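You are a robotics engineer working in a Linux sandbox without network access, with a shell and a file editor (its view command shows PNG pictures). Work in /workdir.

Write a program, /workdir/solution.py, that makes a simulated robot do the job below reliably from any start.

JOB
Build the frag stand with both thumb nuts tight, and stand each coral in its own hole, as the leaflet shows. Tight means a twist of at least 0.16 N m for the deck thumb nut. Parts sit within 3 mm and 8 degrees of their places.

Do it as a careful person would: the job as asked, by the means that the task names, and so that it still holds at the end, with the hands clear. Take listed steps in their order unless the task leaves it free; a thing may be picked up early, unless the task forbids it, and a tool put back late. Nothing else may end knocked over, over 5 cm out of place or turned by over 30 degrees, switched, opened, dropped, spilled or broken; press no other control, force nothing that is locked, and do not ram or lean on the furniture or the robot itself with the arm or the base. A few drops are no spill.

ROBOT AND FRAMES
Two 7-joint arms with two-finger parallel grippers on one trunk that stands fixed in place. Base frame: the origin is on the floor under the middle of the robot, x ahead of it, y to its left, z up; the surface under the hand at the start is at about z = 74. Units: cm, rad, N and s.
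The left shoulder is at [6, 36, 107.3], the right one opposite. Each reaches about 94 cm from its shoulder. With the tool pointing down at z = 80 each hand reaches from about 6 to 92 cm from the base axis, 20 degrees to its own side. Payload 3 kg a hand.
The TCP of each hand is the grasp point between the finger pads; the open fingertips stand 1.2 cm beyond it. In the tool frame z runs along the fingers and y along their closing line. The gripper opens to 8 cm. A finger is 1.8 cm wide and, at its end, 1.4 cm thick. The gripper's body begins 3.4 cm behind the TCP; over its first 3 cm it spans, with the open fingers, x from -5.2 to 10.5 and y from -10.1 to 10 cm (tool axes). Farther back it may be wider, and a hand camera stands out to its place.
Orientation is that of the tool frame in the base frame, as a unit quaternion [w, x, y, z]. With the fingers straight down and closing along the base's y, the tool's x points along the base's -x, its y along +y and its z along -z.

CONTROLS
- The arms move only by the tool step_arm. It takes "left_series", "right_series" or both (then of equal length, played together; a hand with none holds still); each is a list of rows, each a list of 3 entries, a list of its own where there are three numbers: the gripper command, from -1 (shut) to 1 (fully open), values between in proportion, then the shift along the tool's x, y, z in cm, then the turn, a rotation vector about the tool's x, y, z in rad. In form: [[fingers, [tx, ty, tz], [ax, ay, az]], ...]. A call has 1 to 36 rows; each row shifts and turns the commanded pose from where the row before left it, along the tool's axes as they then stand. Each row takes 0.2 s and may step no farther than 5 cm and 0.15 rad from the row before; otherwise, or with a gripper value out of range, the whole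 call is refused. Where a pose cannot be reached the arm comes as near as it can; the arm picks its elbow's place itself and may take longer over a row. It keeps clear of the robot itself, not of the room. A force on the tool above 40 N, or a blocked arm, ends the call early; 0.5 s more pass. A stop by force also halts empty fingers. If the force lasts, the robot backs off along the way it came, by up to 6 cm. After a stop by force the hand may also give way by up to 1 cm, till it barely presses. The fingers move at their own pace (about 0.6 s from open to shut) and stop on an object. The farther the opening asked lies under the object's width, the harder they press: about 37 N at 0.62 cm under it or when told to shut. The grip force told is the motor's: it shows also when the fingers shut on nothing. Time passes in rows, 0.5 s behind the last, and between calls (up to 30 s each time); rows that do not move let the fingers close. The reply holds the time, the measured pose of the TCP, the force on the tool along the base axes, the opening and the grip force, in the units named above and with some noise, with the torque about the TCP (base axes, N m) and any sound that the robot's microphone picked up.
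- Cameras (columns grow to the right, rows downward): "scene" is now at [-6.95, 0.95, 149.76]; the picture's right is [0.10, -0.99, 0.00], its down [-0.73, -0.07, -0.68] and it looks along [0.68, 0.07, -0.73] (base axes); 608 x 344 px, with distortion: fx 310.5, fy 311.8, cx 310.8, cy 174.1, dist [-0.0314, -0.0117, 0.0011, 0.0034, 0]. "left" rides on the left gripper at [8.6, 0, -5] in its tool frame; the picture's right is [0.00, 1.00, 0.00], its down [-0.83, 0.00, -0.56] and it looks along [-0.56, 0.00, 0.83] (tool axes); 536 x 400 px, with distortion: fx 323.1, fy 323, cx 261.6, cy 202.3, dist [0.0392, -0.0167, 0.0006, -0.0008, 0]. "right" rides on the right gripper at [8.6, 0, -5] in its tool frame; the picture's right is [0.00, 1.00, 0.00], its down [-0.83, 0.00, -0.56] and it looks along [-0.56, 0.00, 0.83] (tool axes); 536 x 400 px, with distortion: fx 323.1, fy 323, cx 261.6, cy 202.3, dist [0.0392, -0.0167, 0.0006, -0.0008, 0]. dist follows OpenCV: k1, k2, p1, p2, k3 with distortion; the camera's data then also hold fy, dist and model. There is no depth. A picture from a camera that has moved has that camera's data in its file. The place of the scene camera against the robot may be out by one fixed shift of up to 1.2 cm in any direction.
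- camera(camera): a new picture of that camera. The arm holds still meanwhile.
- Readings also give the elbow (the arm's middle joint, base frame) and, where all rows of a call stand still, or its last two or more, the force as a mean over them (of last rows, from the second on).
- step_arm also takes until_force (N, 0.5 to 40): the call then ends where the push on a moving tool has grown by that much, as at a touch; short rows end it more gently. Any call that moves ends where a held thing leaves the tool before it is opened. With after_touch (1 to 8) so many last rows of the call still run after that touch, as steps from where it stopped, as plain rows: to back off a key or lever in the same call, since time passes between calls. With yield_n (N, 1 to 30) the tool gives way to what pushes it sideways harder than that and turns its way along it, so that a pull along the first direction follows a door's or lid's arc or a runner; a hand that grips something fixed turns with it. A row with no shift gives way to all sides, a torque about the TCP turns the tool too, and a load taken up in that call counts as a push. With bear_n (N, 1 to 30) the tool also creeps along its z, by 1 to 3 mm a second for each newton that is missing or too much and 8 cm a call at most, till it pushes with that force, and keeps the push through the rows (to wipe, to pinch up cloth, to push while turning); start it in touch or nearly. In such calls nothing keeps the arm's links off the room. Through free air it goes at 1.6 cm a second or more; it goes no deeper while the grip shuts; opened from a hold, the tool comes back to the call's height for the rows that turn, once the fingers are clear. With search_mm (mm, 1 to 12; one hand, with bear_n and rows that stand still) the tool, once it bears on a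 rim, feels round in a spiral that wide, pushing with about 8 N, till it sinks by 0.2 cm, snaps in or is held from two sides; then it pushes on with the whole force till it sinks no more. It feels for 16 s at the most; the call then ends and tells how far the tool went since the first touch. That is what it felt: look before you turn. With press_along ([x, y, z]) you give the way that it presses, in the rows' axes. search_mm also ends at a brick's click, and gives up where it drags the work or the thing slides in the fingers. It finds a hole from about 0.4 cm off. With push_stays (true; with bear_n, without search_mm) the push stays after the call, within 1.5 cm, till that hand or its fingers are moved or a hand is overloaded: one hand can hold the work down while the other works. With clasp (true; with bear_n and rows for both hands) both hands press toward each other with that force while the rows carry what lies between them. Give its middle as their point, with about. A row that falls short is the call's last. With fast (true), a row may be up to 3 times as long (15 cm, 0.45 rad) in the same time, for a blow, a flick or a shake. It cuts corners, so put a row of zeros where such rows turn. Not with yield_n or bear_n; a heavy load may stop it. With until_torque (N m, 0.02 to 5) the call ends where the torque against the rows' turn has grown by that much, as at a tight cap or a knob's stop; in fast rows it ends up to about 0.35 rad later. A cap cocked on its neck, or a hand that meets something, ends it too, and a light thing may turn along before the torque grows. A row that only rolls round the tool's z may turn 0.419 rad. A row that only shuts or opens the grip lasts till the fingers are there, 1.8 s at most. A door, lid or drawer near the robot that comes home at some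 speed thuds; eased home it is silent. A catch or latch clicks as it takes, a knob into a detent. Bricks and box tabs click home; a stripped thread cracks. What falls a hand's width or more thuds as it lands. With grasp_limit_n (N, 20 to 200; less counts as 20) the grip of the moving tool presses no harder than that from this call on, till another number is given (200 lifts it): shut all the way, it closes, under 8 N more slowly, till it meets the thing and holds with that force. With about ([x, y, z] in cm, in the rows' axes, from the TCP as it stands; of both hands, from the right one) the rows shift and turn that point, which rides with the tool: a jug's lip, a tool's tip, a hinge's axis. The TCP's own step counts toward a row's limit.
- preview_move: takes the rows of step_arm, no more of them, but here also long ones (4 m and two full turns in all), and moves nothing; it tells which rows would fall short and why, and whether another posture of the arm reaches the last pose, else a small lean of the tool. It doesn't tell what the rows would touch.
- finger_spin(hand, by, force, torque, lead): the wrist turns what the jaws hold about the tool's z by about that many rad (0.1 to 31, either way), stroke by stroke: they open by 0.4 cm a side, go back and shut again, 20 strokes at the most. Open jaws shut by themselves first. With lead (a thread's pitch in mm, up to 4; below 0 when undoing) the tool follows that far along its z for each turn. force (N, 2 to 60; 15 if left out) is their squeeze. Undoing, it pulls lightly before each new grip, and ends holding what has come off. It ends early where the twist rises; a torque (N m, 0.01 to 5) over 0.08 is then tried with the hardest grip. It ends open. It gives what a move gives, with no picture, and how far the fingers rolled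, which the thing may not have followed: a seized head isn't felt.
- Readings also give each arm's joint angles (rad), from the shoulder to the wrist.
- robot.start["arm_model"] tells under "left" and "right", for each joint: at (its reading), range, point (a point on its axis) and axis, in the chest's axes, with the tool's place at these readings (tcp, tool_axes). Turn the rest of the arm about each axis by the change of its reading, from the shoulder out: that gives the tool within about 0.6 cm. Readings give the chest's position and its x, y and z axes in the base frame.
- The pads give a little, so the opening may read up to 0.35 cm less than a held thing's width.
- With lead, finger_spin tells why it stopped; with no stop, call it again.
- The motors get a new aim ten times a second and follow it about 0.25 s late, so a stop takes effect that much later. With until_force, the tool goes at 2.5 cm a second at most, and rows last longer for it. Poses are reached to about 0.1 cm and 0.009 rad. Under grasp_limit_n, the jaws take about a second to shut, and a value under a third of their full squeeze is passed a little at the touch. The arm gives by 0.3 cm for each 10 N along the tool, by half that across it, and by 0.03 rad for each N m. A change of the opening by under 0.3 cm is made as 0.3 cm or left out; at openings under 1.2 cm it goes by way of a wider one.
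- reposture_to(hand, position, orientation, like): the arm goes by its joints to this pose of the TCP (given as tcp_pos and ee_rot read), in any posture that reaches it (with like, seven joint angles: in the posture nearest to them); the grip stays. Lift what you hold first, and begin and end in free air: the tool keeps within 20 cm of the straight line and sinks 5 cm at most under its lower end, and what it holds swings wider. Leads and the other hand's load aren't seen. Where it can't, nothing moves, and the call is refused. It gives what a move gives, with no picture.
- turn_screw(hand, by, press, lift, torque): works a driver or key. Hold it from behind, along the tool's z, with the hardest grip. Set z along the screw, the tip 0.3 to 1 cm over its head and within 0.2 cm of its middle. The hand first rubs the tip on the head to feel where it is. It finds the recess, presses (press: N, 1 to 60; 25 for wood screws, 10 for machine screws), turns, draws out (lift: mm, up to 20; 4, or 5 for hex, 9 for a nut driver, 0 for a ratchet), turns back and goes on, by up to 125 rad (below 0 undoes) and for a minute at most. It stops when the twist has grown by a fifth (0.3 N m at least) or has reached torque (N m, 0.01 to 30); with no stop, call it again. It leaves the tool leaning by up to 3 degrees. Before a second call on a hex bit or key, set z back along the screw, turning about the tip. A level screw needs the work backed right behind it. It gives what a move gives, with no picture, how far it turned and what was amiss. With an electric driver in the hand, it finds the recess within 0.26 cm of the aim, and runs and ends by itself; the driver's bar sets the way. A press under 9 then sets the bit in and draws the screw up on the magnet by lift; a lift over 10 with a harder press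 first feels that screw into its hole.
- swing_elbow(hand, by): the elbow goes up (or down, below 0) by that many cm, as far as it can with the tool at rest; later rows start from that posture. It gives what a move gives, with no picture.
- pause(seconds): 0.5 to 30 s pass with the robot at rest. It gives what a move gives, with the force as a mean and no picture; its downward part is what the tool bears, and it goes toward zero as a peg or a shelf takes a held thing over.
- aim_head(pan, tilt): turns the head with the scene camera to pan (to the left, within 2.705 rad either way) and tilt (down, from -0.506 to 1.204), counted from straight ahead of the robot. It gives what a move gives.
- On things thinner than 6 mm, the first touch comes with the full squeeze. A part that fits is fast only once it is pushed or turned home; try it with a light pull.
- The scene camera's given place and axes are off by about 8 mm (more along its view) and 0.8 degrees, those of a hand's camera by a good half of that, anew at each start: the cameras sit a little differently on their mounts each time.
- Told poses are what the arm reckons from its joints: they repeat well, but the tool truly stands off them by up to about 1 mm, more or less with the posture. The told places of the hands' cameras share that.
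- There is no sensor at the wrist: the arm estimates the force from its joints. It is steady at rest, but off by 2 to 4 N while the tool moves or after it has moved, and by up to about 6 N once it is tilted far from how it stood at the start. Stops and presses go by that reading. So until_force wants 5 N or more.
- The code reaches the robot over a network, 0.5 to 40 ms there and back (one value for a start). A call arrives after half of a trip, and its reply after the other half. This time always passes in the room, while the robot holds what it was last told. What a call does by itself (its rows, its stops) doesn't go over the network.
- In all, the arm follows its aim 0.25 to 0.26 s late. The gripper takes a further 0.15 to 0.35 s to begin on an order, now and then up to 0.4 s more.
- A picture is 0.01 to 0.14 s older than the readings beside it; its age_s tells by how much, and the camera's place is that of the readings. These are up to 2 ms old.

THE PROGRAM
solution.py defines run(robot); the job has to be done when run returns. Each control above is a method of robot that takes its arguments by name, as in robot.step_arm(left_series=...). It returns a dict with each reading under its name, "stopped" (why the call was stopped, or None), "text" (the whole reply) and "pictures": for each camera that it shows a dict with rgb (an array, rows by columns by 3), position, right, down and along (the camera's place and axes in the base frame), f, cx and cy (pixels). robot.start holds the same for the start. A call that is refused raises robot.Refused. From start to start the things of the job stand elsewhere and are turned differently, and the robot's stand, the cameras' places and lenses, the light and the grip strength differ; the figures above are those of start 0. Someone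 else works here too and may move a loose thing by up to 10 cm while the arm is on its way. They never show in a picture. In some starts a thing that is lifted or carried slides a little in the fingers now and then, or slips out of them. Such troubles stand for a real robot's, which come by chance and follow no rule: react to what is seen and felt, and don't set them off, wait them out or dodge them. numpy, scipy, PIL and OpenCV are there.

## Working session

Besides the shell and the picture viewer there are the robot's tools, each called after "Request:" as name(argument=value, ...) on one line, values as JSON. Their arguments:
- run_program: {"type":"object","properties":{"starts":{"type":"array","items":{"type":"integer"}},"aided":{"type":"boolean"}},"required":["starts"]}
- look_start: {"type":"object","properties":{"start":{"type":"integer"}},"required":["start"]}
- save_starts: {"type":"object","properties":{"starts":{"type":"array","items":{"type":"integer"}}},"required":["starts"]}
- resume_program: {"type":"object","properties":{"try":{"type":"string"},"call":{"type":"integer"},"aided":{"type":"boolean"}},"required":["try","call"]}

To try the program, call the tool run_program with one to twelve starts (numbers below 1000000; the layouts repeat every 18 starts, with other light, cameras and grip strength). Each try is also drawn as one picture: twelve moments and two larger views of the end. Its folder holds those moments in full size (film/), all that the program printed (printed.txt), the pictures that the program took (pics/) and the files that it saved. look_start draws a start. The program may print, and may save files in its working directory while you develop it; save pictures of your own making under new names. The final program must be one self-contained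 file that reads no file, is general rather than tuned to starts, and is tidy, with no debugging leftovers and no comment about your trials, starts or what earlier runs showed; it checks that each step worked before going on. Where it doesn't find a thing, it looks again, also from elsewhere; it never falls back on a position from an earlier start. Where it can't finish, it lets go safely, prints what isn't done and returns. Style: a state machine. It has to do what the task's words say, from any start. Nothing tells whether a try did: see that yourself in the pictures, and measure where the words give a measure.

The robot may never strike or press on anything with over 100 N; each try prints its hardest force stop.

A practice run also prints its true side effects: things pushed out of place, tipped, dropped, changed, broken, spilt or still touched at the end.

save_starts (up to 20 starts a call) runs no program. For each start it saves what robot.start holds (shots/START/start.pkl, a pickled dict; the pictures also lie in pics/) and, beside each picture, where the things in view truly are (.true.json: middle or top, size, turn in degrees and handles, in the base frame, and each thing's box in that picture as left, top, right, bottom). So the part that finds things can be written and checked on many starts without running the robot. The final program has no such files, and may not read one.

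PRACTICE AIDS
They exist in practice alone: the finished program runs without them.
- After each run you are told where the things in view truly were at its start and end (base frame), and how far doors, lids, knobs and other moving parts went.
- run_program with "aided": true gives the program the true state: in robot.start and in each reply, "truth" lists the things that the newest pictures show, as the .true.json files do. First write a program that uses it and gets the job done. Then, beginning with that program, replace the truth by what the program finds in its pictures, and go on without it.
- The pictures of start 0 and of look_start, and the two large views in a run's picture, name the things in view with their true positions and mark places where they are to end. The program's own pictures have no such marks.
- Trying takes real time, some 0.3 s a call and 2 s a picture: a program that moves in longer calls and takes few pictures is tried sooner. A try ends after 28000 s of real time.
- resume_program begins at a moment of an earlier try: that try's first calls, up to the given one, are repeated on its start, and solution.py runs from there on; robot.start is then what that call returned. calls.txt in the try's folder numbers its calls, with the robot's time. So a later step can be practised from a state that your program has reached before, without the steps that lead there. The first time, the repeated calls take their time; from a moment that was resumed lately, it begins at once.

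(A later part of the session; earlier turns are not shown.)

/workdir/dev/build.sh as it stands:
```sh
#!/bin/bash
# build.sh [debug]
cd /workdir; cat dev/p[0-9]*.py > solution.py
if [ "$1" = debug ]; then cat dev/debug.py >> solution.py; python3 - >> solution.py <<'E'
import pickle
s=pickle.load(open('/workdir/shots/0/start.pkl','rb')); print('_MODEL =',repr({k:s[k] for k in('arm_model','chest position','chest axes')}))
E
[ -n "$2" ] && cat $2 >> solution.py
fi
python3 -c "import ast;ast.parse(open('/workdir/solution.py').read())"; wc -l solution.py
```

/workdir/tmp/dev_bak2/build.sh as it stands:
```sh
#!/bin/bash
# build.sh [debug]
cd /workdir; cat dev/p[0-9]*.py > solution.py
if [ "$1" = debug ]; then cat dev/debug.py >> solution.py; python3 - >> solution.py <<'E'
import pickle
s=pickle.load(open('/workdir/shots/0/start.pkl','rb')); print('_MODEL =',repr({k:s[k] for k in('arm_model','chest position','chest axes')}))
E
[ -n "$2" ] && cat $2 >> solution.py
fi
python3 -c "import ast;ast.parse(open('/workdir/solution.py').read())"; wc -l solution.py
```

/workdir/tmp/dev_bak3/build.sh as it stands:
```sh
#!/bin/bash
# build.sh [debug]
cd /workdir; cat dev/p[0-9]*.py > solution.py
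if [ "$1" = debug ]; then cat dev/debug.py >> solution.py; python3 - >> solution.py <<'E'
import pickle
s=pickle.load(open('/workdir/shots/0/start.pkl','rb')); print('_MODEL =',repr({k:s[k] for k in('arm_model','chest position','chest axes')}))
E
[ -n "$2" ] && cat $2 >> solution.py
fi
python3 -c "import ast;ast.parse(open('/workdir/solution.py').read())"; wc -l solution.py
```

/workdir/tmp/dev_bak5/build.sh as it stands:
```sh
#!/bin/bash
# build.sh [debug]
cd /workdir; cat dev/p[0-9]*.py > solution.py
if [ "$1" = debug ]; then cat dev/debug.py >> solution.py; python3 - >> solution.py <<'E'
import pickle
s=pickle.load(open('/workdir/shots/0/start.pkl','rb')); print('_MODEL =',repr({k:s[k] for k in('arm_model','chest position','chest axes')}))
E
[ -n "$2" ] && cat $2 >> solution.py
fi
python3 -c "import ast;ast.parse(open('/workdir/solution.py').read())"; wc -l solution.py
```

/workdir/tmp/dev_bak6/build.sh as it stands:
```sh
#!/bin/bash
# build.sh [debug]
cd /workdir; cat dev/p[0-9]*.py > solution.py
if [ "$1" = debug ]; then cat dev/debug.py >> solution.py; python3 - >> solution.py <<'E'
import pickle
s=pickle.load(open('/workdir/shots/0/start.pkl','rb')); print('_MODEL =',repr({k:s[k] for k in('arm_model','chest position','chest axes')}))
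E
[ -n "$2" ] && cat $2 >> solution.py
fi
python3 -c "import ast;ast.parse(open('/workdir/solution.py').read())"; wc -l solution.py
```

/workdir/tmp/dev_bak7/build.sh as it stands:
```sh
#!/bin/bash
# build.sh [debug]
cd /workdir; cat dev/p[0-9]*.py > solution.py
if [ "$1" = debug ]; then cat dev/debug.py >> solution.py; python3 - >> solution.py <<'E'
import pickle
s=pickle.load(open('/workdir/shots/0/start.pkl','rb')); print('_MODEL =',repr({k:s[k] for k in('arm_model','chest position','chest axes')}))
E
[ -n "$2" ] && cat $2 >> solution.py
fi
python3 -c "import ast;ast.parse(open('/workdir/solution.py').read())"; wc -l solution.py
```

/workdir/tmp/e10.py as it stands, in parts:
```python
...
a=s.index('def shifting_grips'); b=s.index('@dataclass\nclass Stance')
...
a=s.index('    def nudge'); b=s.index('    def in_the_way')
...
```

Request:
run_program(starts=[212,213,214,215,216,217,218,219,220,221,222,223])

```text
start 212: the program ran to its end; ended at 905 s after 649 calls; force stops 1, the hardest at 40 N; side effects: none; picture: runs/042_start212/film.png
truly, at the start (base frame, cm): frag stand base middle [63.0, -0.7, 78.3], turned -86.0 degrees; upper deck middle [50.8, -0.1, 76.2], turned -92.0 degrees; deck spacer middle [62.4, 36.3, 76.0], turned -80.0 degrees; deck spacer middle [62.0, -39.3, 76.0], turned 37.0 degrees; purple branch coral middle [76.1, -36.4, 77.3], turned -134.0 degrees; green branch coral middle [76.8, -24.9, 77.3], turned -90.0 degrees; pink branch coral middle [76.0, 13.3, 75.2], turned 168.0 degrees; blue branch coral middle [50.9, -25.1, 77.3], turned -42.0 degrees; yellow branch coral middle [78.3, -7.9, 77.3], turned -45.0 degrees; red dome coral middle [72.1, 41.5, 76.2], turned -7.0 degrees; green polyp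 coral middle [59.0, -34.4, 76.1], turned 20.0 degrees; teal dome coral middle [53.2, 36.6, 76.2], turned -21.0 degrees; orange polyp coral middle [47.4, 25.7, 76.1], turned 91.0 degrees; yellow dome coral middle [83.2, -26.9, 76.2], turned -146.0 degrees; purple polyp coral middle [77.5, -2.1, 76.1], turned -64.0 degrees; deck thumb nut middle [79.3, 4.0, 74.8], turned 174.0 degrees
truly, at the end (base frame, cm): frag stand base middle [62.6, -0.8, 78.3], turned -86.0 degrees; upper deck middle [65.9, -0.6, 81.4], turned -86.0 degrees; deck spacer middle [64.9, 12.8, 79.0], turned -100.0 degrees; deck spacer middle [66.8, -14.0, 79.0], turned 76.0 degrees; purple branch coral middle [65.2, 8.6, 83.5], turned -105.0 degrees; green branch coral middle [65.6, 3.9, 83.5], turned -20.0 degrees; pink branch coral middle [65.9, -0.7, 83.5], turned -93.0 degrees; blue branch coral middle [66.3, -5.3, 83.5], turned -22.0 degrees; yellow branch coral middle [66.5, -9.8, 83.5], turned -64.0 degrees; red dome coral middle [58.1, 10.9, 77.6], turned -7.0 degrees; green polyp coral middle [58.4, 6.2, 77.5], turned 67.0 degrees; teal dome coral middle [58.8, 1.4, 77.6], turned 30.0 degrees; orange polyp coral middle [59.1, -3.5, 77.5], turned 61.0 degrees; yellow dome coral middle [59.4, -8.3, 77.6], turned -126.0 degrees; purple polyp coral middle [59.7, -13.0, 77.5], turned 176.0 degrees; deck thumb nut middle [65.0, 12.9, 82.6], turned -159.0 degrees
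The stand is built and every coral stands in its hole.

start 213: the program ran to its end; ended at 993 s after 720 calls; force stops 1, the hardest at 40 N; side effects: none; picture: runs/042_start213/film.png
truly, at the start (base frame, cm): frag stand base middle [66.1, -9.6, 78.3], turned -92.0 degrees; upper deck middle [54.8, -9.0, 76.2], turned -88.0 degrees; deck spacer middle [47.7, -6.7, 76.0], turned -68.0 degrees; deck spacer middle [54.4, -46.6, 76.0], turned -73.0 degrees; purple branch coral middle [72.4, -47.4, 77.3], turned 52.0 degrees; green branch coral middle [80.3, -11.1, 77.3], turned 1.0 degrees; pink branch coral middle [58.9, 31.1, 77.3], turned 167.0 degrees; blue branch coral middle [73.6, -24.5, 75.3], turned -15.0 degrees; yellow branch coral middle [54.8, -29.7, 77.3], turned 104.0 degrees; red dome coral middle [54.7, 11.9, 76.2], turned 139.0 degrees; green polyp coral middle [53.0, -39.8, 76.1], turned 139.0 degrees; teal dome coral middle [65.4, 32.2, 76.2], turned -103.0 degrees; orange polyp coral middle [79.8, 4.3, 76.1], turned 99.0 degrees; yellow dome coral middle [83.9, -19.2, 75.6], turned -72.0 degrees; purple polyp coral middle [55.4, 18.8, 76.1], turned -114.0 degrees; deck thumb nut middle [53.8, 24.6, 74.8], turned -141.0 degrees
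truly, at the end (base frame, cm): frag stand base middle [65.6, -9.5, 78.3], turned -92.0 degrees; upper deck middle [69.0, -9.6, 81.4], turned -92.0 degrees; deck spacer middle [68.5, -23.1, 79.0], turned -52.0 degrees; purple branch coral middle [69.2, -0.5, 83.5], turned 103.0 degrees; green branch coral middle [69.2, -5.1, 83.5], turned -109.0 degrees; pink branch coral middle [69.0, -9.5, 83.5], turned 127.0 degrees; blue branch coral middle [68.8, -14.3, 83.5], turned -61.0 degrees; yellow branch coral middle [68.6, -18.8, 83.5], turned 134.0 degrees; red dome coral middle [62.2, 2.7, 77.6], turned 158.0 degrees; green polyp coral middle [62.1, -2.1, 77.5], turned 165.0 degrees; teal dome coral middle [62.0, -7.0, 77.6], turned -62.0 degrees; orange polyp coral middle [61.8, -11.8, 77.5], turned 130.0 degrees; yellow dome coral middle [61.6, -16.6, 77.6], turned 47.0 degrees; purple polyp coral middle [61.5, -21.4, 77.5], turned -94.0 degrees; deck thumb nut middle [69.4, 3.9, 82.6], turned -138.0 degrees; deck thumb nut middle [68.5, -23.1, 82.6], turned -10.0 degrees
The stand is built and every coral stands in its hole.

start 214: the program ran to its end; ended at 794 s after 569 calls; force stops 0; side effects: none; picture: runs/042_start214/film.png
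truly, at the start (base frame, cm): frag stand base middle [52.9, 3.0, 78.3], turned -88.0 degrees; upper deck middle [37.9, 6.2, 76.2], turned -83.0 degrees; deck spacer middle [38.8, 38.7, 76.0], turned -18.0 degrees; deck spacer middle [45.9, -21.6, 76.0], turned 66.0 degrees; purple branch coral middle [74.2, -25.2, 77.3], turned 151.0 degrees; green branch coral middle [38.4, -13.1, 77.3], turned -82.0 degrees; pink branch coral middle [67.9, 12.1, 77.3], turned -81.0 degrees; blue branch coral middle [47.1, -31.8, 77.3], turned -105.0 degrees; yellow branch coral middle [66.9, -7.0, 77.3], turned 126.0 degrees; red dome coral middle [65.1, 33.8, 76.2], turned 21.0 degrees; green polyp coral middle [67.4, -15.0, 76.1], turned 176.0 degrees; teal dome coral middle [65.2, 24.1, 76.2], turned -66.0 degrees; orange polyp coral middle [41.1, 28.6, 76.1], turned -58.0 degrees; yellow dome coral middle [66.6, 6.4, 76.2], turned 180.0 degrees; purple polyp coral middle [69.6, 44.1, 76.1], turned 163.0 degrees; deck thumb nut middle [51.6, 41.8, 74.8], turned 25.0 degrees
truly, at the end (base frame, cm): frag stand base middle [52.9, 2.8, 78.3], turned -88.0 degrees; upper deck middle [56.2, 2.8, 81.4], turned -88.0 degrees; deck spacer middle [55.6, 16.3, 79.0], turned -38.0 degrees; deck spacer middle [56.7, -10.5, 79.0], turned 66.0 degrees; purple branch coral middle [55.8, 12.0, 83.5], turned -169.0 degrees; green branch coral middle [56.1, 7.3, 83.5], turned -72.0 degrees; pink branch coral middle [56.1, 2.9, 83.5], turned -171.0 degrees; blue branch coral middle [56.5, -1.9, 83.5], turned -45.0 degrees; yellow branch coral middle [56.6, -6.3, 83.5], turned 75.0 degrees; red dome coral middle [48.7, 14.7, 77.6], turned 11.0 degrees; green polyp coral middle [48.8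, 9.9, 77.5], turned 84.0 degrees; teal dome coral middle [49.0, 5.1, 77.6], turned -44.0 degrees; orange polyp coral middle [49.3, 0.3, 77.5], turned -94.0 degrees; yellow dome coral middle [49.4, -4.5, 77.6], turned 60.0 degrees; purple polyp coral middle [49.6, -9.4, 77.5], turned 113.0 degrees; deck thumb nut middle [55.7, 16.4, 82.6], turned 8.0 degrees
The stand is built and every coral stands in its hole.

start 215: the program ran to its end; ended at 1020 s after 766 calls; force stops 0; side effects: none; picture: runs/042_start215/film.png
truly, at the start (base frame, cm): frag stand base middle [61.6, 3.2, 78.3], turned -80.0 degrees; upper deck middle [50.3, 1.3, 76.2], turned -82.0 degrees; deck spacer middle [48.0, 33.0, 76.0], turned 98.0 degrees; deck spacer middle [45.6, -9.2, 76.0], turned -76.0 degrees; purple branch coral middle [57.1, -40.3, 77.3], turned 143.0 degrees; green branch coral middle [77.7, -25.3, 77.3], turned 67.0 degrees; pink branch coral middle [80.9, 25.0, 77.3], turned -35.0 degrees; blue branch coral middle [72.6, 0.8, 77.3], turned 58.0 degrees; yellow branch coral middle [81.8, -6.3, 77.3], turned 173.0 degrees; red dome coral middle [54.3, 39.3, 76.2], turned 173.0 degrees; green polyp coral middle [52.8, -35.1, 76.1], turned -123.0 degrees; teal dome coral middle [43.0, 22.2, 76.2], turned -168.0 degrees; orange polyp coral middle [77.9, 35.8, 75.5], turned 94.0 degrees; yellow dome coral middle [58.4, -32.7, 75.5], turned 102.0 degrees; purple polyp coral middle [73.9, 12.2, 76.1], turned -111.0 degrees; deck thumb nut middle [57.6, 21.5, 74.8], turned 7.0 degrees
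truly, at the end (base frame, cm): frag stand base middle [61.5, 3.2, 78.3], turned -80.0 degrees; upper deck middle [64.7, 3.8, 81.4], turned -80.0 degrees; deck spacer middle [62.5, 17.1, 79.0], turned 88.0 degrees; deck spacer middle [66.9, -9.5, 79.0], turned -55.0 degrees; purple branch coral middle [63.2, 12.7, 83.5], turned -147.0 degrees; green branch coral middle [63.9, 8.3, 83.5], turned 118.0 degrees; pink branch coral middle [64.7, 3.8, 83.5], turned -55.0 degrees; blue branch coral middle [65.5, -0.8, 83.5], turned -13.0 degrees; yellow branch coral middle [66.2, -5.4, 83.5], turned -157.0 degrees; red dome coral middle [55.7, 14.5, 77.6], turned -147.0 degrees; green polyp coral middle [56.6, 9.8, 77.5], turned -84.0 degrees; teal dome coral middle [57.5, 5.0, 77.6], turned -87.0 degrees; orange polyp coral middle [58.1, 0.3, 77.5], turned 173.0 degrees; yellow dome coral middle [58.9, -4.6, 77.6], turned 159.0 degrees; purple polyp coral middle [59.8, -9.3, 77.5], turned -122.0 degrees; deck thumb nut middle [62.5, 17.1, 82.6], turned 32.0 degrees
take: the left hand does not hold the purple polyp coral as it should
The stand is built and every coral stands in its hole.

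start 216: the program ran to its end; ended at 933 s after 676 calls; force stops 0; side effects: none; picture: runs/042_start216/film.png
truly, at the start (base frame, cm): frag stand base middle [68.7, 6.7, 78.3], turned -66.0 degrees; upper deck middle [51.5, 2.1, 76.2], turned -87.0 degrees; deck spacer middle [55.2, 42.7, 76.0], turned -155.0 degrees; deck spacer middle [46.5, -1.0, 76.0], turned 99.0 degrees; purple branch coral middle [83.6, -20.2, 77.3], turned -142.0 degrees; green branch coral middle [64.2, -14.4, 77.3], turned 150.0 degrees; pink branch coral middle [78.8, 31.0, 77.3], turned -120.0 degrees; blue branch coral middle [58.5, -37.1, 77.3], turned -151.0 degrees; yellow branch coral middle [51.4, -16.9, 77.3], turned -61.0 degrees; red dome coral middle [52.1, 22.2, 76.2], turned -117.0 degrees; green polyp coral middle [72.8, -13.3, 76.1], turned -105.0 degrees; teal dome coral middle [48.2, 27.9, 76.2], turned 101.0 degrees; orange polyp coral middle [53.8, 28.0, 76.1], turned -169.0 degrees; yellow dome coral middle [50.9, -22.4, 76.2], turned 19.0 degrees; purple polyp coral middle [81.1, 39.4, 76.1], turned -93.0 degrees; deck thumb nut middle [78.4, 44.8, 74.8], turned 36.0 degrees
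truly, at the end (base frame, cm): frag stand base middle [68.5, 7.3, 78.3], turned -69.0 degrees; upper deck middle [71.5, 8.4, 81.4], turned -70.0 degrees; deck spacer middle [66.8, 21.1, 79.0], turned 173.0 degrees; deck spacer middle [76.2, -4.1, 79.0], turned 65.0 degrees; purple branch coral middle [68.2, 17.0, 83.5], turned -155.0 degrees; green branch coral middle [69.8, 12.7, 83.5], turned 158.0 degrees; pink branch coral middle [71.5, 8.4, 83.5], turned -142.0 degrees; blue branch coral middle [73.0, 4.2, 83.5], turned 137.0 degrees; yellow branch coral middle [74.8, -0.2, 83.5], turned -63.0 degrees; red dome coral middle [60.8, 17.1, 77.6], turned -140.0 degrees; green polyp coral middle [62.5, 12.8, 77.5], turned -138.0 degrees; teal dome coral middle [64.1, 8.3, 77.6], turned -178.0 degrees; orange polyp coral middle [65.8, 3.8, 77.5], turned -75.0 degrees; yellow dome coral middle [67.5, -0.9, 77.6], turned 39.0 degrees; purple polyp coral middle [69.2, -5.3, 77.5], turned -23.0 degrees; deck thumb nut middle [66.8, 21.1, 82.6], turned -13.0 degrees
approach: the orange polyp coral is not where it was
The stand is built and every coral stands in its hole.

start 217: the program ran to its end; ended at 775 s after 570 calls; force stops 0; side effects: none; picture: runs/042_start217/film.png
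truly, at the start (base frame, cm): frag stand base middle [55.3, -9.8, 78.3], turned -74.0 degrees; upper deck middle [41.1, -12.0, 76.2], turned -80.0 degrees; deck spacer middle [70.9, 3.3, 76.0], turned 119.0 degrees; deck spacer middle [48.1, -38.3, 76.0], turned -4.0 degrees; purple branch coral middle [44.1, -45.9, 77.3], turned -97.0 degrees; green branch coral middle [71.8, -33.6, 77.3], turned -129.0 degrees; pink branch coral middle [41.6, 13.0, 77.3], turned -8.0 degrees; blue branch coral middle [51.3, -46.0, 77.3], turned 84.0 degrees; yellow branch coral middle [42.3, -36.4, 77.3], turned -83.0 degrees; red dome coral middle [39.0, 7.4, 76.2], turned 31.0 degrees; green polyp coral middle [69.8, -23.0, 76.1], turned 97.0 degrees; teal dome coral middle [39.5, 24.4, 76.2], turned 23.0 degrees; orange polyp coral middle [68.7, 10.3, 76.1], turned 81.0 degrees; yellow dome coral middle [57.0, -45.1, 76.2], turned 72.0 degrees; purple polyp coral middle [50.8, 34.2, 76.1], turned 163.0 degrees; deck thumb nut middle [62.4, 9.8, 74.8], turned 1.0 degrees
truly, at the end (base frame, cm): frag stand base middle [55.3, -10.0, 78.3], turned -75.0 degrees; upper deck middle [58.5, -9.1, 81.4], turned -75.0 degrees; deck spacer middle [55.0, 4.0, 79.0], turned 117.0 degrees; deck spacer middle [62.0, -22.1, 79.0], turned 6.0 degrees; purple branch coral middle [56.0, -0.2, 83.5], turned -86.0 degrees; green branch coral middle [57.2, -4.6, 83.5], turned -178.0 degrees; pink branch coral middle [58.5, -9.1, 83.5], turned -28.0 degrees; blue branch coral middle [59.7, -13.6, 83.5], turned 174.0 degrees; yellow branch coral middle [61.0, -18.1, 83.5], turned -52.0 degrees; red dome coral middle [48.5, 0.7, 77.6], turned 69.0 degrees; green polyp coral middle [49.8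, -4.0, 77.5], turned -15.0 degrees; teal dome coral middle [51.1, -8.6, 77.6], turned 106.0 degrees; orange polyp coral middle [52.4, -13.2, 77.5], turned 48.0 degrees; yellow dome coral middle [53.6, -18.0, 77.6], turned 122.0 degrees; purple polyp coral middle [54.8, -22.6, 77.5], turned 123.0 degrees; deck thumb nut middle [55.0, 3.9, 82.6], turned 32.0 degrees
The stand is built and every coral stands in its hole.

start 218: the program ran to its end; ended at 1151 s after 815 calls; force stops 0; side effects: none; picture: runs/042_start218/film.png
truly, at the start (base frame, cm): frag stand base middle [69.0, -5.6, 78.3], turned -96.0 degrees; upper deck middle [53.9, -5.9, 76.2], turned -97.0 degrees; deck spacer middle [60.3, -1.8, 76.0], turned -13.0 degrees; deck spacer middle [57.7, -23.2, 76.0], turned -38.0 degrees; purple branch coral middle [80.6, -7.6, 77.3], turned 36.0 degrees; green branch coral middle [81.9, -37.4, 77.3], turned 36.0 degrees; pink branch coral middle [83.3, -0.1, 77.3], turned -109.0 degrees; blue branch coral middle [51.5, -47.4, 77.3], turned 46.0 degrees; yellow branch coral middle [65.4, -26.4, 77.3], turned -80.0 degrees; red dome coral middle [57.9, 16.6, 76.2], turned 157.0 degrees; green polyp coral middle [46.1, -33.3, 76.1], turned 10.0 degrees; teal dome coral middle [83.9, 13.1, 76.2], turned -117.0 degrees; orange polyp coral middle [65.9, 32.1, 76.1], turned 90.0 degrees; yellow dome coral middle [78.3, -23.5, 76.2], turned -87.0 degrees; purple polyp coral middle [48.7, -1.5, 76.1], turned 89.0 degrees; deck thumb nut middle [59.7, 27.1, 74.8], turned 136.0 degrees
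truly, at the end (base frame, cm): frag stand base middle [68.8, -5.6, 78.3], turned -96.0 degrees; upper deck middle [72.1, -5.9, 81.4], turned -96.0 degrees; deck spacer middle [73.5, 7.5, 79.0], turned -3.0 degrees; deck spacer middle [70.7, -19.4, 79.0], turned -12.0 degrees; purple branch coral middle [73.1, 3.3, 83.5], turned 23.0 degrees; green branch coral middle [72.5, -1.4, 83.5], turned 126.0 degrees; pink branch coral middle [72.1, -5.9, 83.5], turned -98.0 degrees; blue branch coral middle [71.6, -10.4, 83.5], turned 83.0 degrees; yellow branch coral middle [71.1, -15.2, 83.5], turned -71.0 degrees; red dome coral middle [66.3, 6.8, 77.6], turned 157.0 degrees; green polyp coral middle [65.9, 2.0, 77.5], turned -10.0 degrees; teal dome coral middle [65.3, -2.7, 77.6], turned -98.0 degrees; orange polyp coral middle [64.8, -7.5, 77.5], turned 44.0 degrees; yellow dome coral middle [64.3, -12.4, 77.6], turned -157.0 degrees; purple polyp coral middle [63.8, -17.2, 77.5], turned 99.0 degrees; deck thumb nut middle [73.5, 7.5, 82.6], turned 110.0 degrees
line_up: the black spacer cannot be made out in the hand
carry: the right arm did not get there: stopped in row 2 (right hand): the held thing left the tool; the commanded pose is now the measured one
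lift: the right hand did not come up freely: stopped in row 5 (right hand): the held thing left the tool; the commanded pose is now the measured one
The stand is built and every coral stands in its hole.

start 219: the program ran to its end; ended at 821 s after 596 calls; force stops 0; side effects: none; picture: runs/042_start219/film.png
truly, at the start (base frame, cm): frag stand base middle [60.3, 2.9, 78.3], turned -88.0 degrees; upper deck middle [49.9, 4.5, 76.2], turned -88.0 degrees; deck spacer middle [79.4, 21.1, 76.0], turned 97.0 degrees; deck spacer middle [44.0, 1.9, 76.0], turned 140.0 degrees; purple branch coral middle [48.9, -21.5, 77.3], turned 136.0 degrees; green branch coral middle [71.3, -6.9, 77.3], turned 33.0 degrees; pink branch coral middle [66.0, 42.0, 77.3], turned -143.0 degrees; blue branch coral middle [78.3, -1.3, 77.3], turned -112.0 degrees; yellow branch coral middle [79.2, -25.7, 77.3], turned 42.0 degrees; red dome coral middle [50.8, 27.3, 76.2], turned 179.0 degrees; green polyp coral middle [79.6, -7.7, 76.1], turned -48.0 degrees; teal dome coral middle [70.8, 5.9, 76.2], turned -67.0 degrees; orange polyp coral middle [43.6, 18.0, 76.1], turned -7.0 degrees; yellow dome coral middle [58.4, -33.0, 76.2], turned -81.0 degrees; purple polyp coral middle [86.7, 36.2, 76.1], turned 21.0 degrees; deck thumb nut middle [51.4, 33.8, 74.8], turned 118.0 degrees
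truly, at the end (base frame, cm): frag stand base middle [60.1, 2.7, 78.3], turned -89.0 degrees; upper deck middle [63.4, 2.8, 81.4], turned -89.0 degrees; deck spacer middle [63.8, -10.7, 79.0], turned 140.0 degrees; purple branch coral middle [63.2, 12.0, 83.5], turned 156.0 degrees; green branch coral middle [63.3, 7.4, 83.5], turned -16.0 degrees; pink branch coral middle [63.4, 2.9, 83.5], turned 177.0 degrees; blue branch coral middle [63.5, -1.9, 83.5], turned -1.0 degrees; yellow branch coral middle [63.5, -6.4, 83.5], turned 102.0 degrees; red dome coral middle [56.1, 14.7, 77.6], turned 169.0 degrees; green polyp coral middle [56.2, 9.9, 77.5], turned -33.0 degrees; teal dome coral middle [56.3, 5.1, 77.6], turned 122.0 degrees; orange polyp coral middle [56.4, 0.3, 77.5], turned -17.0 degrees; yellow dome coral middle [56.5, -4.6, 77.6], turned -60.0 degrees; purple polyp coral middle [56.6, -9.4, 77.5], turned 81.0 degrees; deck thumb nut middle [63.1, 16.3, 82.6], turned 69.0 degrees; deck thumb nut middle [63.7, -10.7, 82.6], turned -180.0 degrees
The stand is built and every coral stands in its hole.

start 220: the program ran to its end; ended at 794 s after 594 calls; force stops 0; side effects: none; picture: runs/042_start220/film.png
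truly, at the start (base frame, cm): frag stand base middle [68.7, -2.8, 78.3], turned -86.0 degrees; upper deck middle [51.1, -5.4, 76.2], turned -88.0 degrees; deck spacer middle [48.3, 33.3, 76.0], turned -106.0 degrees; deck spacer middle [56.8, -33.4, 76.0], turned 77.0 degrees; purple branch coral middle [57.2, -38.2, 77.3], turned 76.0 degrees; green branch coral middle [86.0, -39.2, 77.3], turned 135.0 degrees; pink branch coral middle [54.8, 27.2, 77.3], turned -95.0 degrees; blue branch coral middle [74.4, -21.0, 77.3], turned -63.0 degrees; yellow branch coral middle [80.7, -10.6, 77.3], turned 41.0 degrees; red dome coral middle [79.8, 26.3, 76.2], turned -135.0 degrees; green polyp coral middle [86.8, -26.5, 76.1], turned 120.0 degrees; teal dome coral middle [75.7, 34.0, 76.2], turned -47.0 degrees; orange polyp coral middle [57.6, 12.1, 76.1], turned 51.0 degrees; yellow dome coral middle [55.2, -24.4, 76.2], turned 75.0 degrees; purple polyp coral middle [81.4, 12.2, 76.1], turned 141.0 degrees; deck thumb nut middle [62.4, 38.9, 74.8], turned -60.0 degrees
truly, at the end (base frame, cm): frag stand base middle [68.6, -3.0, 78.3], turned -86.0 degrees; upper deck middle [71.9, -2.8, 81.4], turned -86.0 degrees; deck spacer middle [72.8, -16.3, 79.0], turned 89.0 degrees; purple branch coral middle [71.2, 6.3, 83.5], turned 136.0 degrees; green branch coral middle [71.5, 1.7, 83.5], turned -175.0 degrees; pink branch coral middle [71.8, -2.7, 83.5], turned -156.0 degrees; blue branch coral middle [72.1, -7.3, 83.5], turned -32.0 degrees; yellow branch coral middle [72.6, -12.1, 83.5], turned -40.0 degrees; red dome coral middle [64.0, 8.7, 77.6], turned -135.0 degrees; green polyp coral middle [64.3, 4.0, 77.5], turned 138.0 degrees; teal dome coral middle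 [64.7, -0.9, 77.6], turned -57.0 degrees; orange polyp coral middle [65.0, -5.6, 77.5], turned 40.0 degrees; yellow dome coral middle [65.3, -10.5, 77.6], turned 85.0 degrees; purple polyp coral middle [65.7, -15.3, 77.5], turned -159.0 degrees; deck thumb nut middle [71.0, 10.7, 82.6], turned -118.0 degrees; deck thumb nut middle [72.8, -16.3, 82.6], turned -113.0 degrees
The stand is built and every coral stands in its hole.

start 221: the program ran to its end; ended at 792 s after 578 calls; force stops 0; side effects: none; picture: runs/042_start221/film.png
truly, at the start (base frame, cm): frag stand base middle [53.6, 3.0, 78.3], turned -88.0 degrees; upper deck middle [41.1, -5.1, 76.2], turned -86.0 degrees; deck spacer middle [43.2, 28.6, 76.0], turned 126.0 degrees; deck spacer middle [69.0, -3.8, 76.0], turned -179.0 degrees; purple branch coral middle [59.2, -36.2, 77.3], turned 127.0 degrees; green branch coral middle [69.0, -23.7, 77.3], turned 101.0 degrees; pink branch coral middle [68.2, 37.3, 77.3], turned -150.0 degrees; blue branch coral middle [66.1, -16.4, 77.3], turned 131.0 degrees; yellow branch coral middle [42.1, -29.7, 77.3], turned -133.0 degrees; red dome coral middle [65.8, 1.5, 76.2], turned 175.0 degrees; green polyp coral middle [71.1, -40.4, 76.1], turned -15.0 degrees; teal dome coral middle [70.0, 10.5, 76.2], turned -55.0 degrees; orange polyp coral middle [40.6, 23.0, 76.1], turned 99.0 degrees; yellow dome coral middle [71.5, -10.9, 76.2], turned -173.0 degrees; purple polyp coral middle [45.4, 38.3, 76.1], turned -80.0 degrees; deck thumb nut middle [74.3, 29.2, 74.8], turned -58.0 degrees
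truly, at the end (base frame, cm): frag stand base middle [53.6, 2.8, 78.3], turned -88.0 degrees; upper deck middle [56.9, 2.9, 81.4], turned -88.0 degrees; deck spacer middle [56.6, 16.4, 79.0], turned 115.0 degrees; purple branch coral middle [56.6, 12.1, 83.5], turned 177.0 degrees; green branch coral middle [56.7, 7.5, 83.5], turned -159.0 degrees; pink branch coral middle [56.9, 3.0, 83.5], turned 170.0 degrees; blue branch coral middle [57.1, -1.6, 83.5], turned 141.0 degrees; yellow branch coral middle [57.2, -6.4, 83.5], turned -115.0 degrees; red dome coral middle [49.5, 14.8, 77.6], turned -25.0 degrees; green polyp coral middle [49.6, 10.0, 77.5], turned 54.0 degrees; teal dome coral middle [49.8, 5.1, 77.6], turned -5.0 degrees; orange polyp coral middle [49.9, 0.3, 77.5], turned 79.0 degrees; yellow dome coral middle [50.2, -4.5, 77.6], turned -173.0 degrees; purple polyp coral middle [50.3, -9.3, 77.5], turned -50.0 degrees; deck thumb nut middle [56.5, 16.4, 82.6], turned -91.0 degrees; deck thumb nut middle [57.3, -10.5, 82.6], turned 53.0 degrees
The stand is built and every coral stands in its hole.

start 222: the program ran to its end; ended at 842 s after 595 calls; force stops 0; side effects: none; picture: runs/042_start222/film.png
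truly, at the start (base frame, cm): frag stand base middle [67.4, -4.1, 78.3], turned -94.0 degrees; upper deck middle [50.4, 2.0, 76.2], turned -90.0 degrees; deck spacer middle [58.1, 3.6, 76.0], turned 56.0 degrees; deck spacer middle [58.2, -42.5, 76.0], turned 75.0 degrees; purple branch coral middle [53.3, -32.4, 77.3], turned 91.0 degrees; green branch coral middle [79.0, -12.2, 77.3], turned -127.0 degrees; pink branch coral middle [81.0, 8.7, 77.3], turned -107.0 degrees; blue branch coral middle [53.4, -22.7, 77.3], turned 99.0 degrees; yellow branch coral middle [65.0, -22.2, 77.3], turned 89.0 degrees; red dome coral middle [80.4, 17.4, 76.2], turned -115.0 degrees; green polyp coral middle [78.4, -22.3, 76.1], turned -75.0 degrees; teal dome coral middle [84.2, 23.1, 76.2], turned -83.0 degrees; orange polyp coral middle [63.7, 34.6, 76.1], turned -125.0 degrees; yellow dome coral middle [80.1, -32.4, 76.2], turned 125.0 degrees; purple polyp coral middle [73.4, 13.9, 76.1], turned -81.0 degrees; deck thumb nut middle [54.3, 30.4, 74.8], turned -118.0 degrees
truly, at the end (base frame, cm): frag stand base middle [66.2, -5.2, 78.3], turned -93.0 degrees; upper deck middle [69.6, -5.5, 81.4], turned -93.0 degrees; deck spacer middle [70.3, 8.0, 79.0], turned 56.0 degrees; deck spacer middle [68.7, -18.8, 79.0], turned 106.0 degrees; purple branch coral middle [70.0, 3.7, 83.5], turned 162.0 degrees; green branch coral middle [69.8, -0.9, 83.5], turned 164.0 degrees; pink branch coral middle [69.6, -5.4, 83.5], turned -96.0 degrees; blue branch coral middle [69.2, -10.0, 83.5], turned 129.0 degrees; yellow branch coral middle [69.0, -14.5, 83.5], turned 109.0 degrees; red dome coral middle [63.2, 7.1, 77.6], turned -132.0 degrees; green polyp coral middle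 [62.9, 2.3, 77.5], turned -87.0 degrees; teal dome coral middle [62.6, -2.7, 77.6], turned -33.0 degrees; orange polyp coral middle [62.3, -7.5, 77.5], turned -165.0 degrees; yellow dome coral middle [62.1, -12.3, 77.6], turned 146.0 degrees; purple polyp coral middle [61.9, -16.9, 77.5], turned 49.0 degrees; deck thumb nut middle [70.3, 8.1, 82.6], turned -166.0 degrees
The stand is built and every coral stands in its hole.

start 223: the program ran to its end; ended at 768 s after 563 calls; force stops 0; side effects: none; picture: runs/042_start223/film.png
truly, at the start (base frame, cm): frag stand base middle [66.4, -15.5, 78.3], turned -94.0 degrees; upper deck middle [50.6, -18.8, 76.2], turned -96.0 degrees; deck spacer middle [47.2, 15.6, 76.0], turned -48.0 degrees; deck spacer middle [58.4, -59.0, 76.0], turned -5.0 degrees; purple branch coral middle [49.5, -41.3, 77.3], turned 81.0 degrees; green branch coral middle [50.3, -55.4, 77.3], turned 50.0 degrees; pink branch coral middle [53.7, 2.0, 77.3], turned 112.0 degrees; blue branch coral middle [74.6, -31.0, 77.3], turned 79.0 degrees; yellow branch coral middle [54.3, -49.2, 77.3], turned -7.0 degrees; red dome coral middle [65.3, 3.3, 76.2], turned 2.0 degrees; green polyp coral middle [67.9, -51.6, 76.1], turned 74.0 degrees; teal dome coral middle [54.2, 14.2, 76.2], turned -130.0 degrees; orange polyp coral middle [51.5, 23.9, 76.1], turned -72.0 degrees; yellow dome coral middle [76.5, -47.5, 76.2], turned -54.0 degrees; purple polyp coral middle [81.6, -2.5, 76.1], turned 67.0 degrees; deck thumb nut middle [65.9, 25.0, 74.8], turned -37.0 degrees
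truly, at the end (base frame, cm): frag stand base middle [66.3, -15.4, 78.3], turned -94.0 degrees; upper deck middle [69.6, -15.6, 81.4], turned -94.0 degrees; deck spacer middle [70.5, -2.1, 79.0], turned -58.0 degrees; deck spacer middle [68.7, -29.0, 79.0], turned 23.0 degrees; purple branch coral middle [70.2, -6.4, 83.5], turned 131.0 degrees; green branch coral middle [69.9, -11.0, 83.5], turned 110.0 degrees; pink branch coral middle [69.5, -15.6, 83.5], turned 103.0 degrees; blue branch coral middle [69.3, -20.1, 83.5], turned 59.0 degrees; yellow branch coral middle [69.0, -24.7, 83.5], turned 3.0 degrees; red dome coral middle [63.4, -3.1, 77.6], turned 72.0 degrees; green polyp coral middle [63.1, -7.9, 77.5], turned 143.0 degrees; teal dome coral middle [62.7, -12.7, 77.6], turned -80.0 degrees; orange polyp coral middle [62.4, -17.5, 77.5], turned -102.0 degrees; yellow dome coral middle [62.0, -22.2, 77.6], turned -22.0 degrees; purple polyp coral middle [61.8, -27.1, 77.5], turned 67.0 degrees; deck thumb nut middle [70.5, -2.1, 82.6], turned -84.0 degrees
The stand is built and every coral stands in its hole.
```

```bash
cd /workdir; ls runs/042_start212; head -c 1500 runs/042_start212/calls.txt; echo; for s in 212 213; do grep -n -B6 -A3 "limit\|40 N" runs/042_start$s/calls.txt | cut -c1-220 | head -30; done; sed -n 20,45p dev/p1_base.py
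```

```text
calls.txt
film
film.png
pics
printed.txt
solution.py
1 2.9 s step_arm
2 2.9 s camera
3 3.0 s camera
4 5.5 s step_arm
5 5.5 s camera
6 5.5 s camera
7 7.5 s step_arm
8 7.5 s camera
9 7.5 s camera
10 9.6 s step_arm
11 9.7 s camera
12 9.7 s camera
13 13.2 s step_arm
14 13.2 s camera
15 13.2 s camera
16 15.4 s step_arm
17 15.4 s camera
18 15.4 s camera
19 18.7 s step_arm
20 18.8 s camera
21 18.8 s camera
22 22.3 s step_arm
23 22.3 s camera
24 22.4 s camera
25 26.6 s preview_move
26 30.1 s step_arm
27 30.1 s preview_move
28 33.8 s step_arm
29 33.8 s camera
30 33.9 s preview_move
31 37.0 s step_arm
32 37.0 s camera
33 37.1 s preview_move
34 40.0 s step_arm
35 40.0 s preview_move
36 43.3 s step_arm
37 43.3 s camera
38 43.4 s preview_move
39 47.3 s step_arm
40 47.3 s camera
41 73.2 s preview_move
42 75.8 s step_arm
43 75.8 s preview_move
44 78.8 s step_arm
45 78.8 s camera
46 78.8 s preview_move
47 80.0 s step_arm
48 80.0 s camera
49 80.1 s preview_move
50 81.0 s step_arm
51 81.0 s camera
52 81.3 s preview_move
53 83.8 s step_arm
54 83.8 s camera
55 84.2 s preview_move
56 84.9 s step_arm
57 86.2 s step_arm
58 87.2 s step_arm
59 88.7 s step_arm
60 90.2 s step_arm
61 91.2 s step_arm
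62 91.2 s preview_move
63 93.5 s step_arm
64 93.6 s preview_move
65 97.7 s step_arm
66 98.8 s step_arm
67 98.9 s camera
68 98.9 s camera
69 101.9 s step_arm
70 103.2 s step_arm
71 105.1 s step_arm
72 106.2 s step_arm
73 107.5 s step_arm
74 107.6 s preview_move
75 112.5 s step_arm
76 113.0 s preview_move
77 116.5 s step_arm
78 116.5 s camera
79 118.5 s step_arm
TABLE = 74.0
HANDS = ("left", "right")
UP = np.array([0.0, 0.0, 1.0])

THICK = 0.8
BASE_TOP, BASE_HALF = 77.0, (15.0, 6.2)
STUDS, STUD_TOP, STUD_RADIUS = ((-13.5, 3.3), (13.5, 3.3)), 82.7, 0.3
BASE_HOLES = tuple((u, -3.7) for u in (-12.0, -7.2, -2.4, 2.4, 7.2, 12.0))
DECK_REST_TOP, DECK_TOP, DECK_HALF = 76.6, 81.8, (15.0, 2.5)
DECK_HOLES = tuple((u, 0.0) for u in (-9.2, -4.6, 0.0, 4.6, 9.2))
DECK_EYES = ((-13.5, 0.0), (13.5, 0.0))
REST_TOP, REST_HALF = 74.6, (11.0, 2.0)
REST_BARS, BAR_HALF = (-6.9, 6.9), (0.6, 2.0)
STEM = 1.6
RACK_TOP, RACK_HALF = 76.4, (9.0, 6.0)
RACK_HOLES = tuple((u, v) for u in (-5.8, 0.0, 5.8) for v in (-3.0, 3.0))
BASE_BORES = tuple((u, v, 0.6) for u, v in BASE_HOLES)
DECK_BORES = tuple((u, v, 0.6) for u, v in DECK_HOLES) + tuple((u, v, 0.35) for u, v in DECK_EYES)
RACK_BORES = tuple((u, v, 0.7) for u, v in RACK_HOLES)
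LEAFLET_HALF, LEAFLET_DEPTH, LEAFLET_TOP = 21.0, 14.3, 101.0


# ---------------------------------------------------------------- geometry

def unit(v):
    return v / np.maximum(np.linalg.norm(v, axis=-1, keepdims=True), 1e-9)
```

View /workdir/runs/042_start212/film.png

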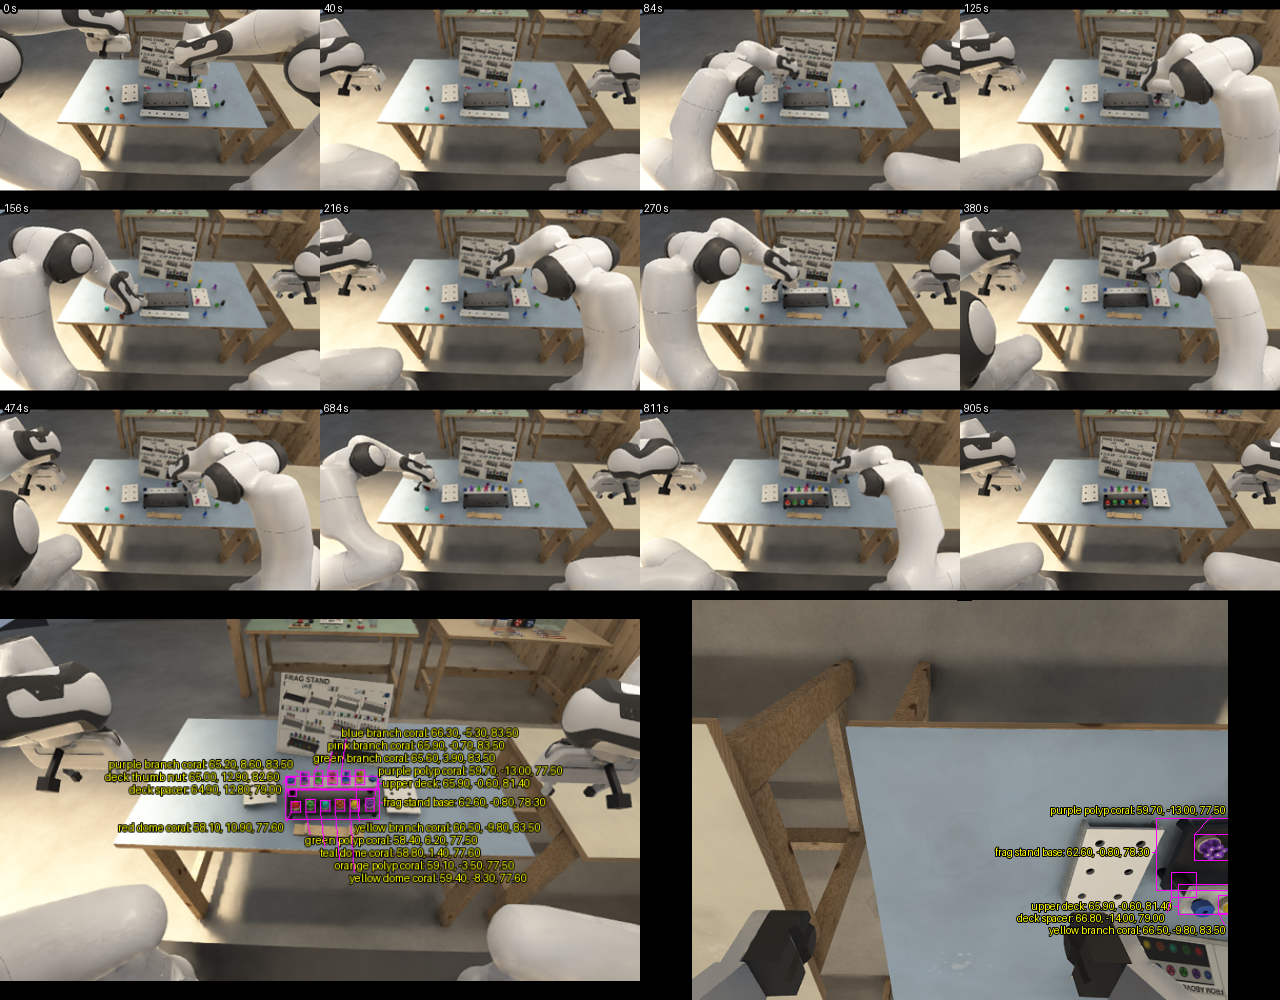

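```bash
cd /workdir; for f in $(grep -l "stops so far" runs/0[234]*/log.txt); do n=$(grep -n "stops so far" $f | head -1 | cut -d: -f1); echo "$f $(head -$n $f | grep '== ' | tail -1 | cut -c1-60) :: $(sed -n ${n}p $f | cut -c1-260)"; done; ls runs/042_start212/pics | tail -8; cat > tmp/ends.py <<'E'
import sys,glob,cv2,json,numpy as np
ims=[]
for d in sorted(glob.glob(f'/workdir/runs/{sys.argv[1]}_start*')):
    f=sorted(glob.glob(d+'/pics/*_right.png'))[-1]; im=cv2.imread(f)[::-1,::-1].copy()
    cv2.putText(im,d.split('start')[1],(5,20),0,.7,(0,0,255),2); ims.append(im)
while len(ims)%3: ims.append(np.zeros_like(ims[0]))
cv2.imwrite('/workdir/tmp/a.png',np.vstack([np.hstack(ims[i:i+3]) for i in range(0,len(ims),3)]))
E
python tmp/ends.py 042
```

```text
runs/024_start87/log.txt  841.2 c539 == set_down pink branch coral ::  842.2 c540    . step r n14 p[62.67, -38.05, 80.21] f[-1.1, -0.6, 3.1] tz0.13 w1.54 q7 -3.285 el125 {'until_force': 5.0} stopped in row 2 (right hand): the force on the tool passed its limit at 44 N (the readings are from after the stop); the commanded pose is
runs/028_start72/log.txt  ::  208.3 c91    . step r n21 p[57.28, 20.26, 92.28] f[0.4, -1.4, -0.4] tz-0.07 w8.01 q7 -1.782 q3 0.5  stopped in row 21 (right hand): the force on the tool passed its limit at 41 N (the readings are from after the stop) (hand on the other arm); the com ['stops 
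runs/034_start128/log.txt  862.9 c632 == take blue branch coral ::  867.8 c637    . step r n4 p[49.89, -23.9, 77.23] f[1.5, 0.1, -0.7] tz-0.13 w4.39 q7 1.133 q3 0.2 {'until_force': 8.0} stopped in row 4 (right hand): the force on the tool passed its limit at 40 N (the readings are from after the stop); the commanded pose is n
runs/041_start175/log.txt 1225.1 c781 == take pink branch coral :: 1233.7 c790    . step l n1 p[53.04, 29.39, 75.79] f[0.8, 1.0, -1.9] tz0.09 w3.84 q7 -0.176 q3 0.3  stopped in row 1 (left hand): the force on the tool passed its limit at 44 N (the readings are from after the stop); the commanded pose is now the mea ['stops so
691_left.json
691_left.png
692_right.json
692_right.png
694_left.json
694_left.png
695_right.json
695_right.png
```

View /workdir/tmp/a.png

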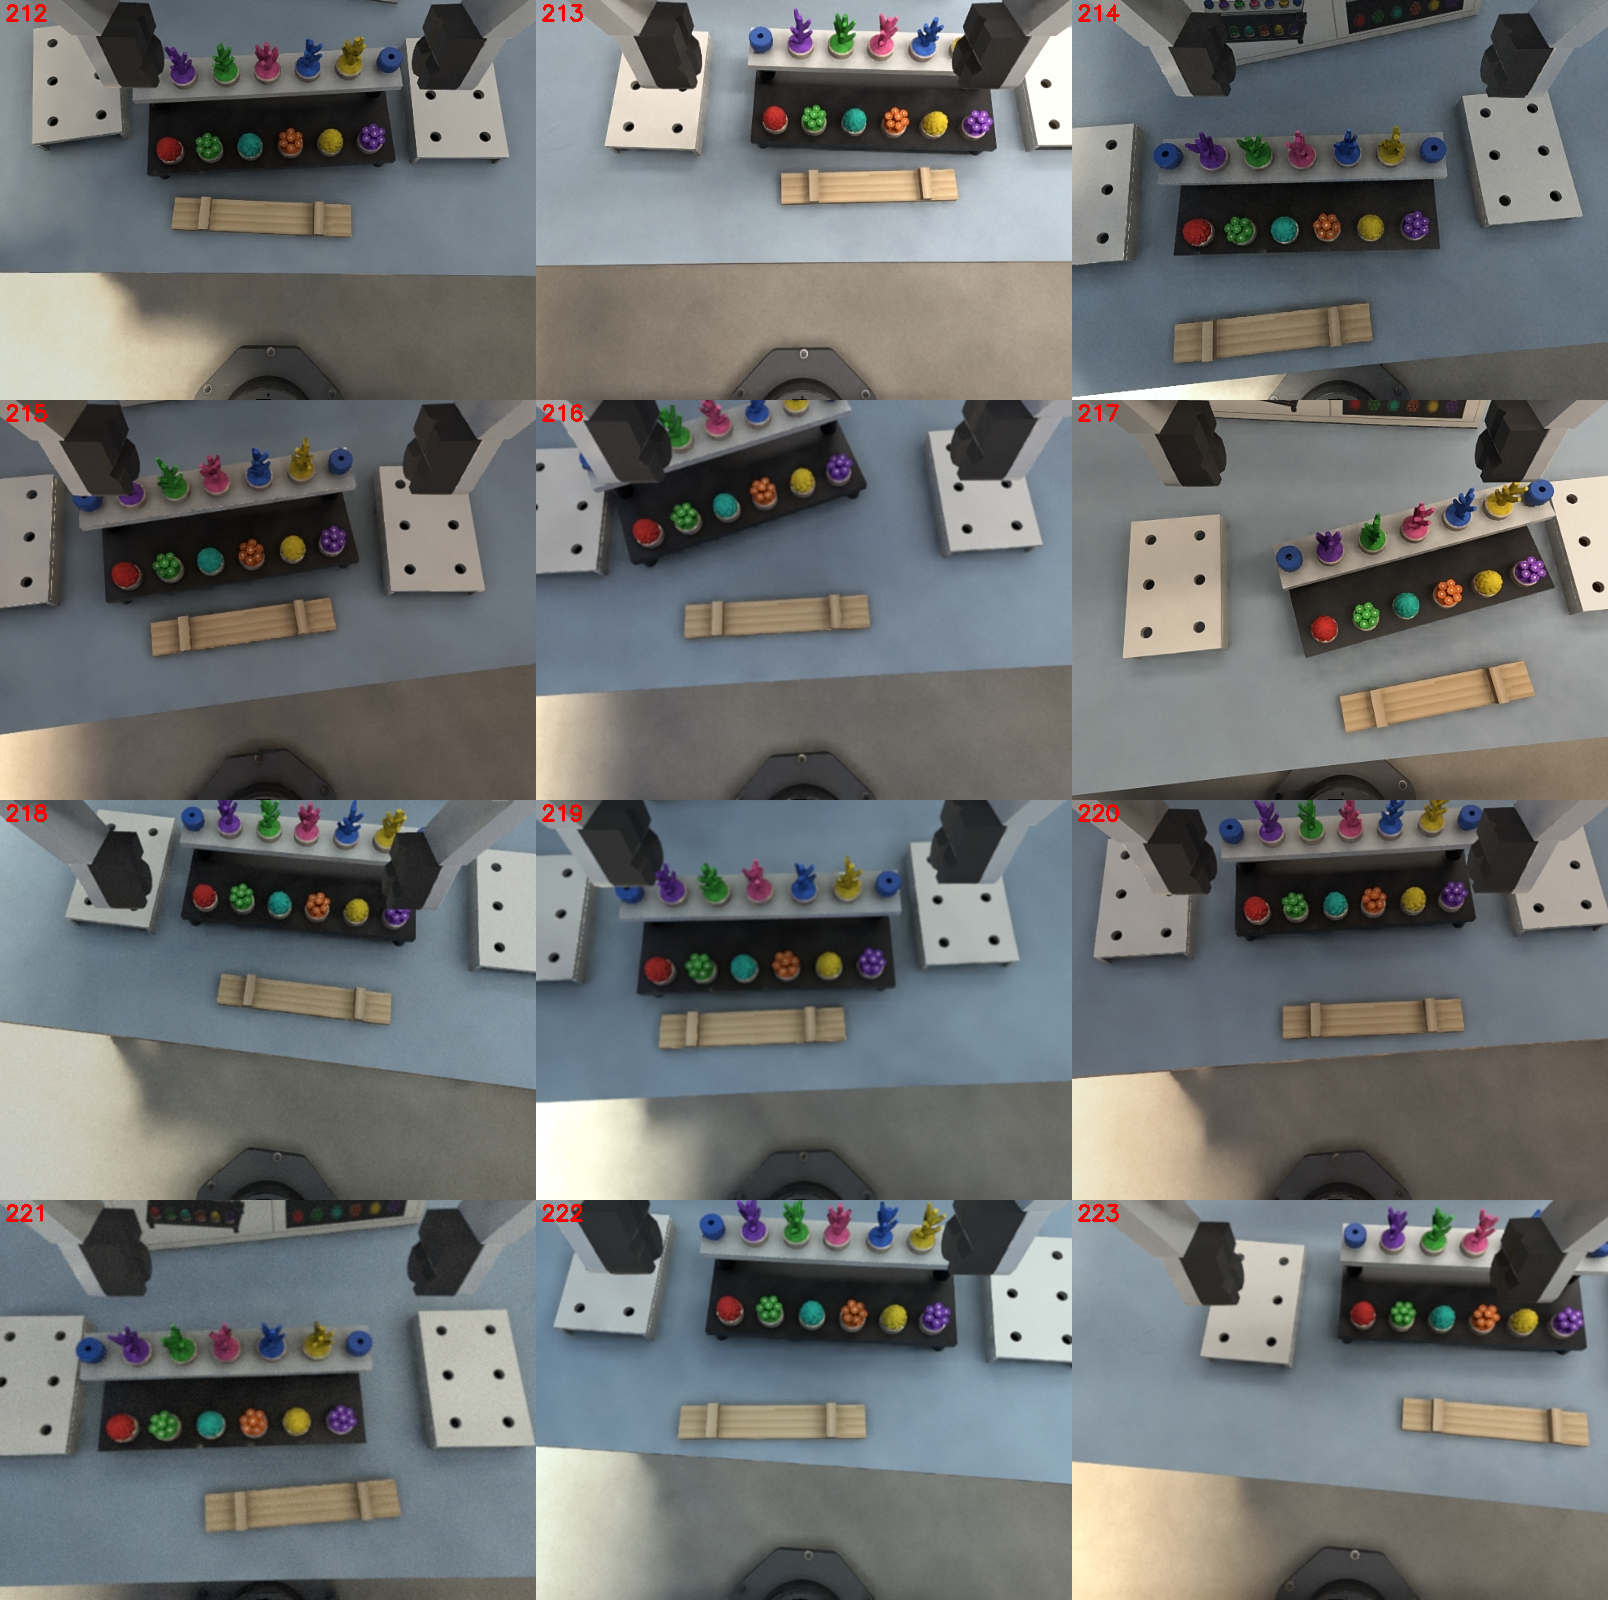

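```bash
cd /workdir; dev/build.sh debug
```

```text
2611 solution.py
```

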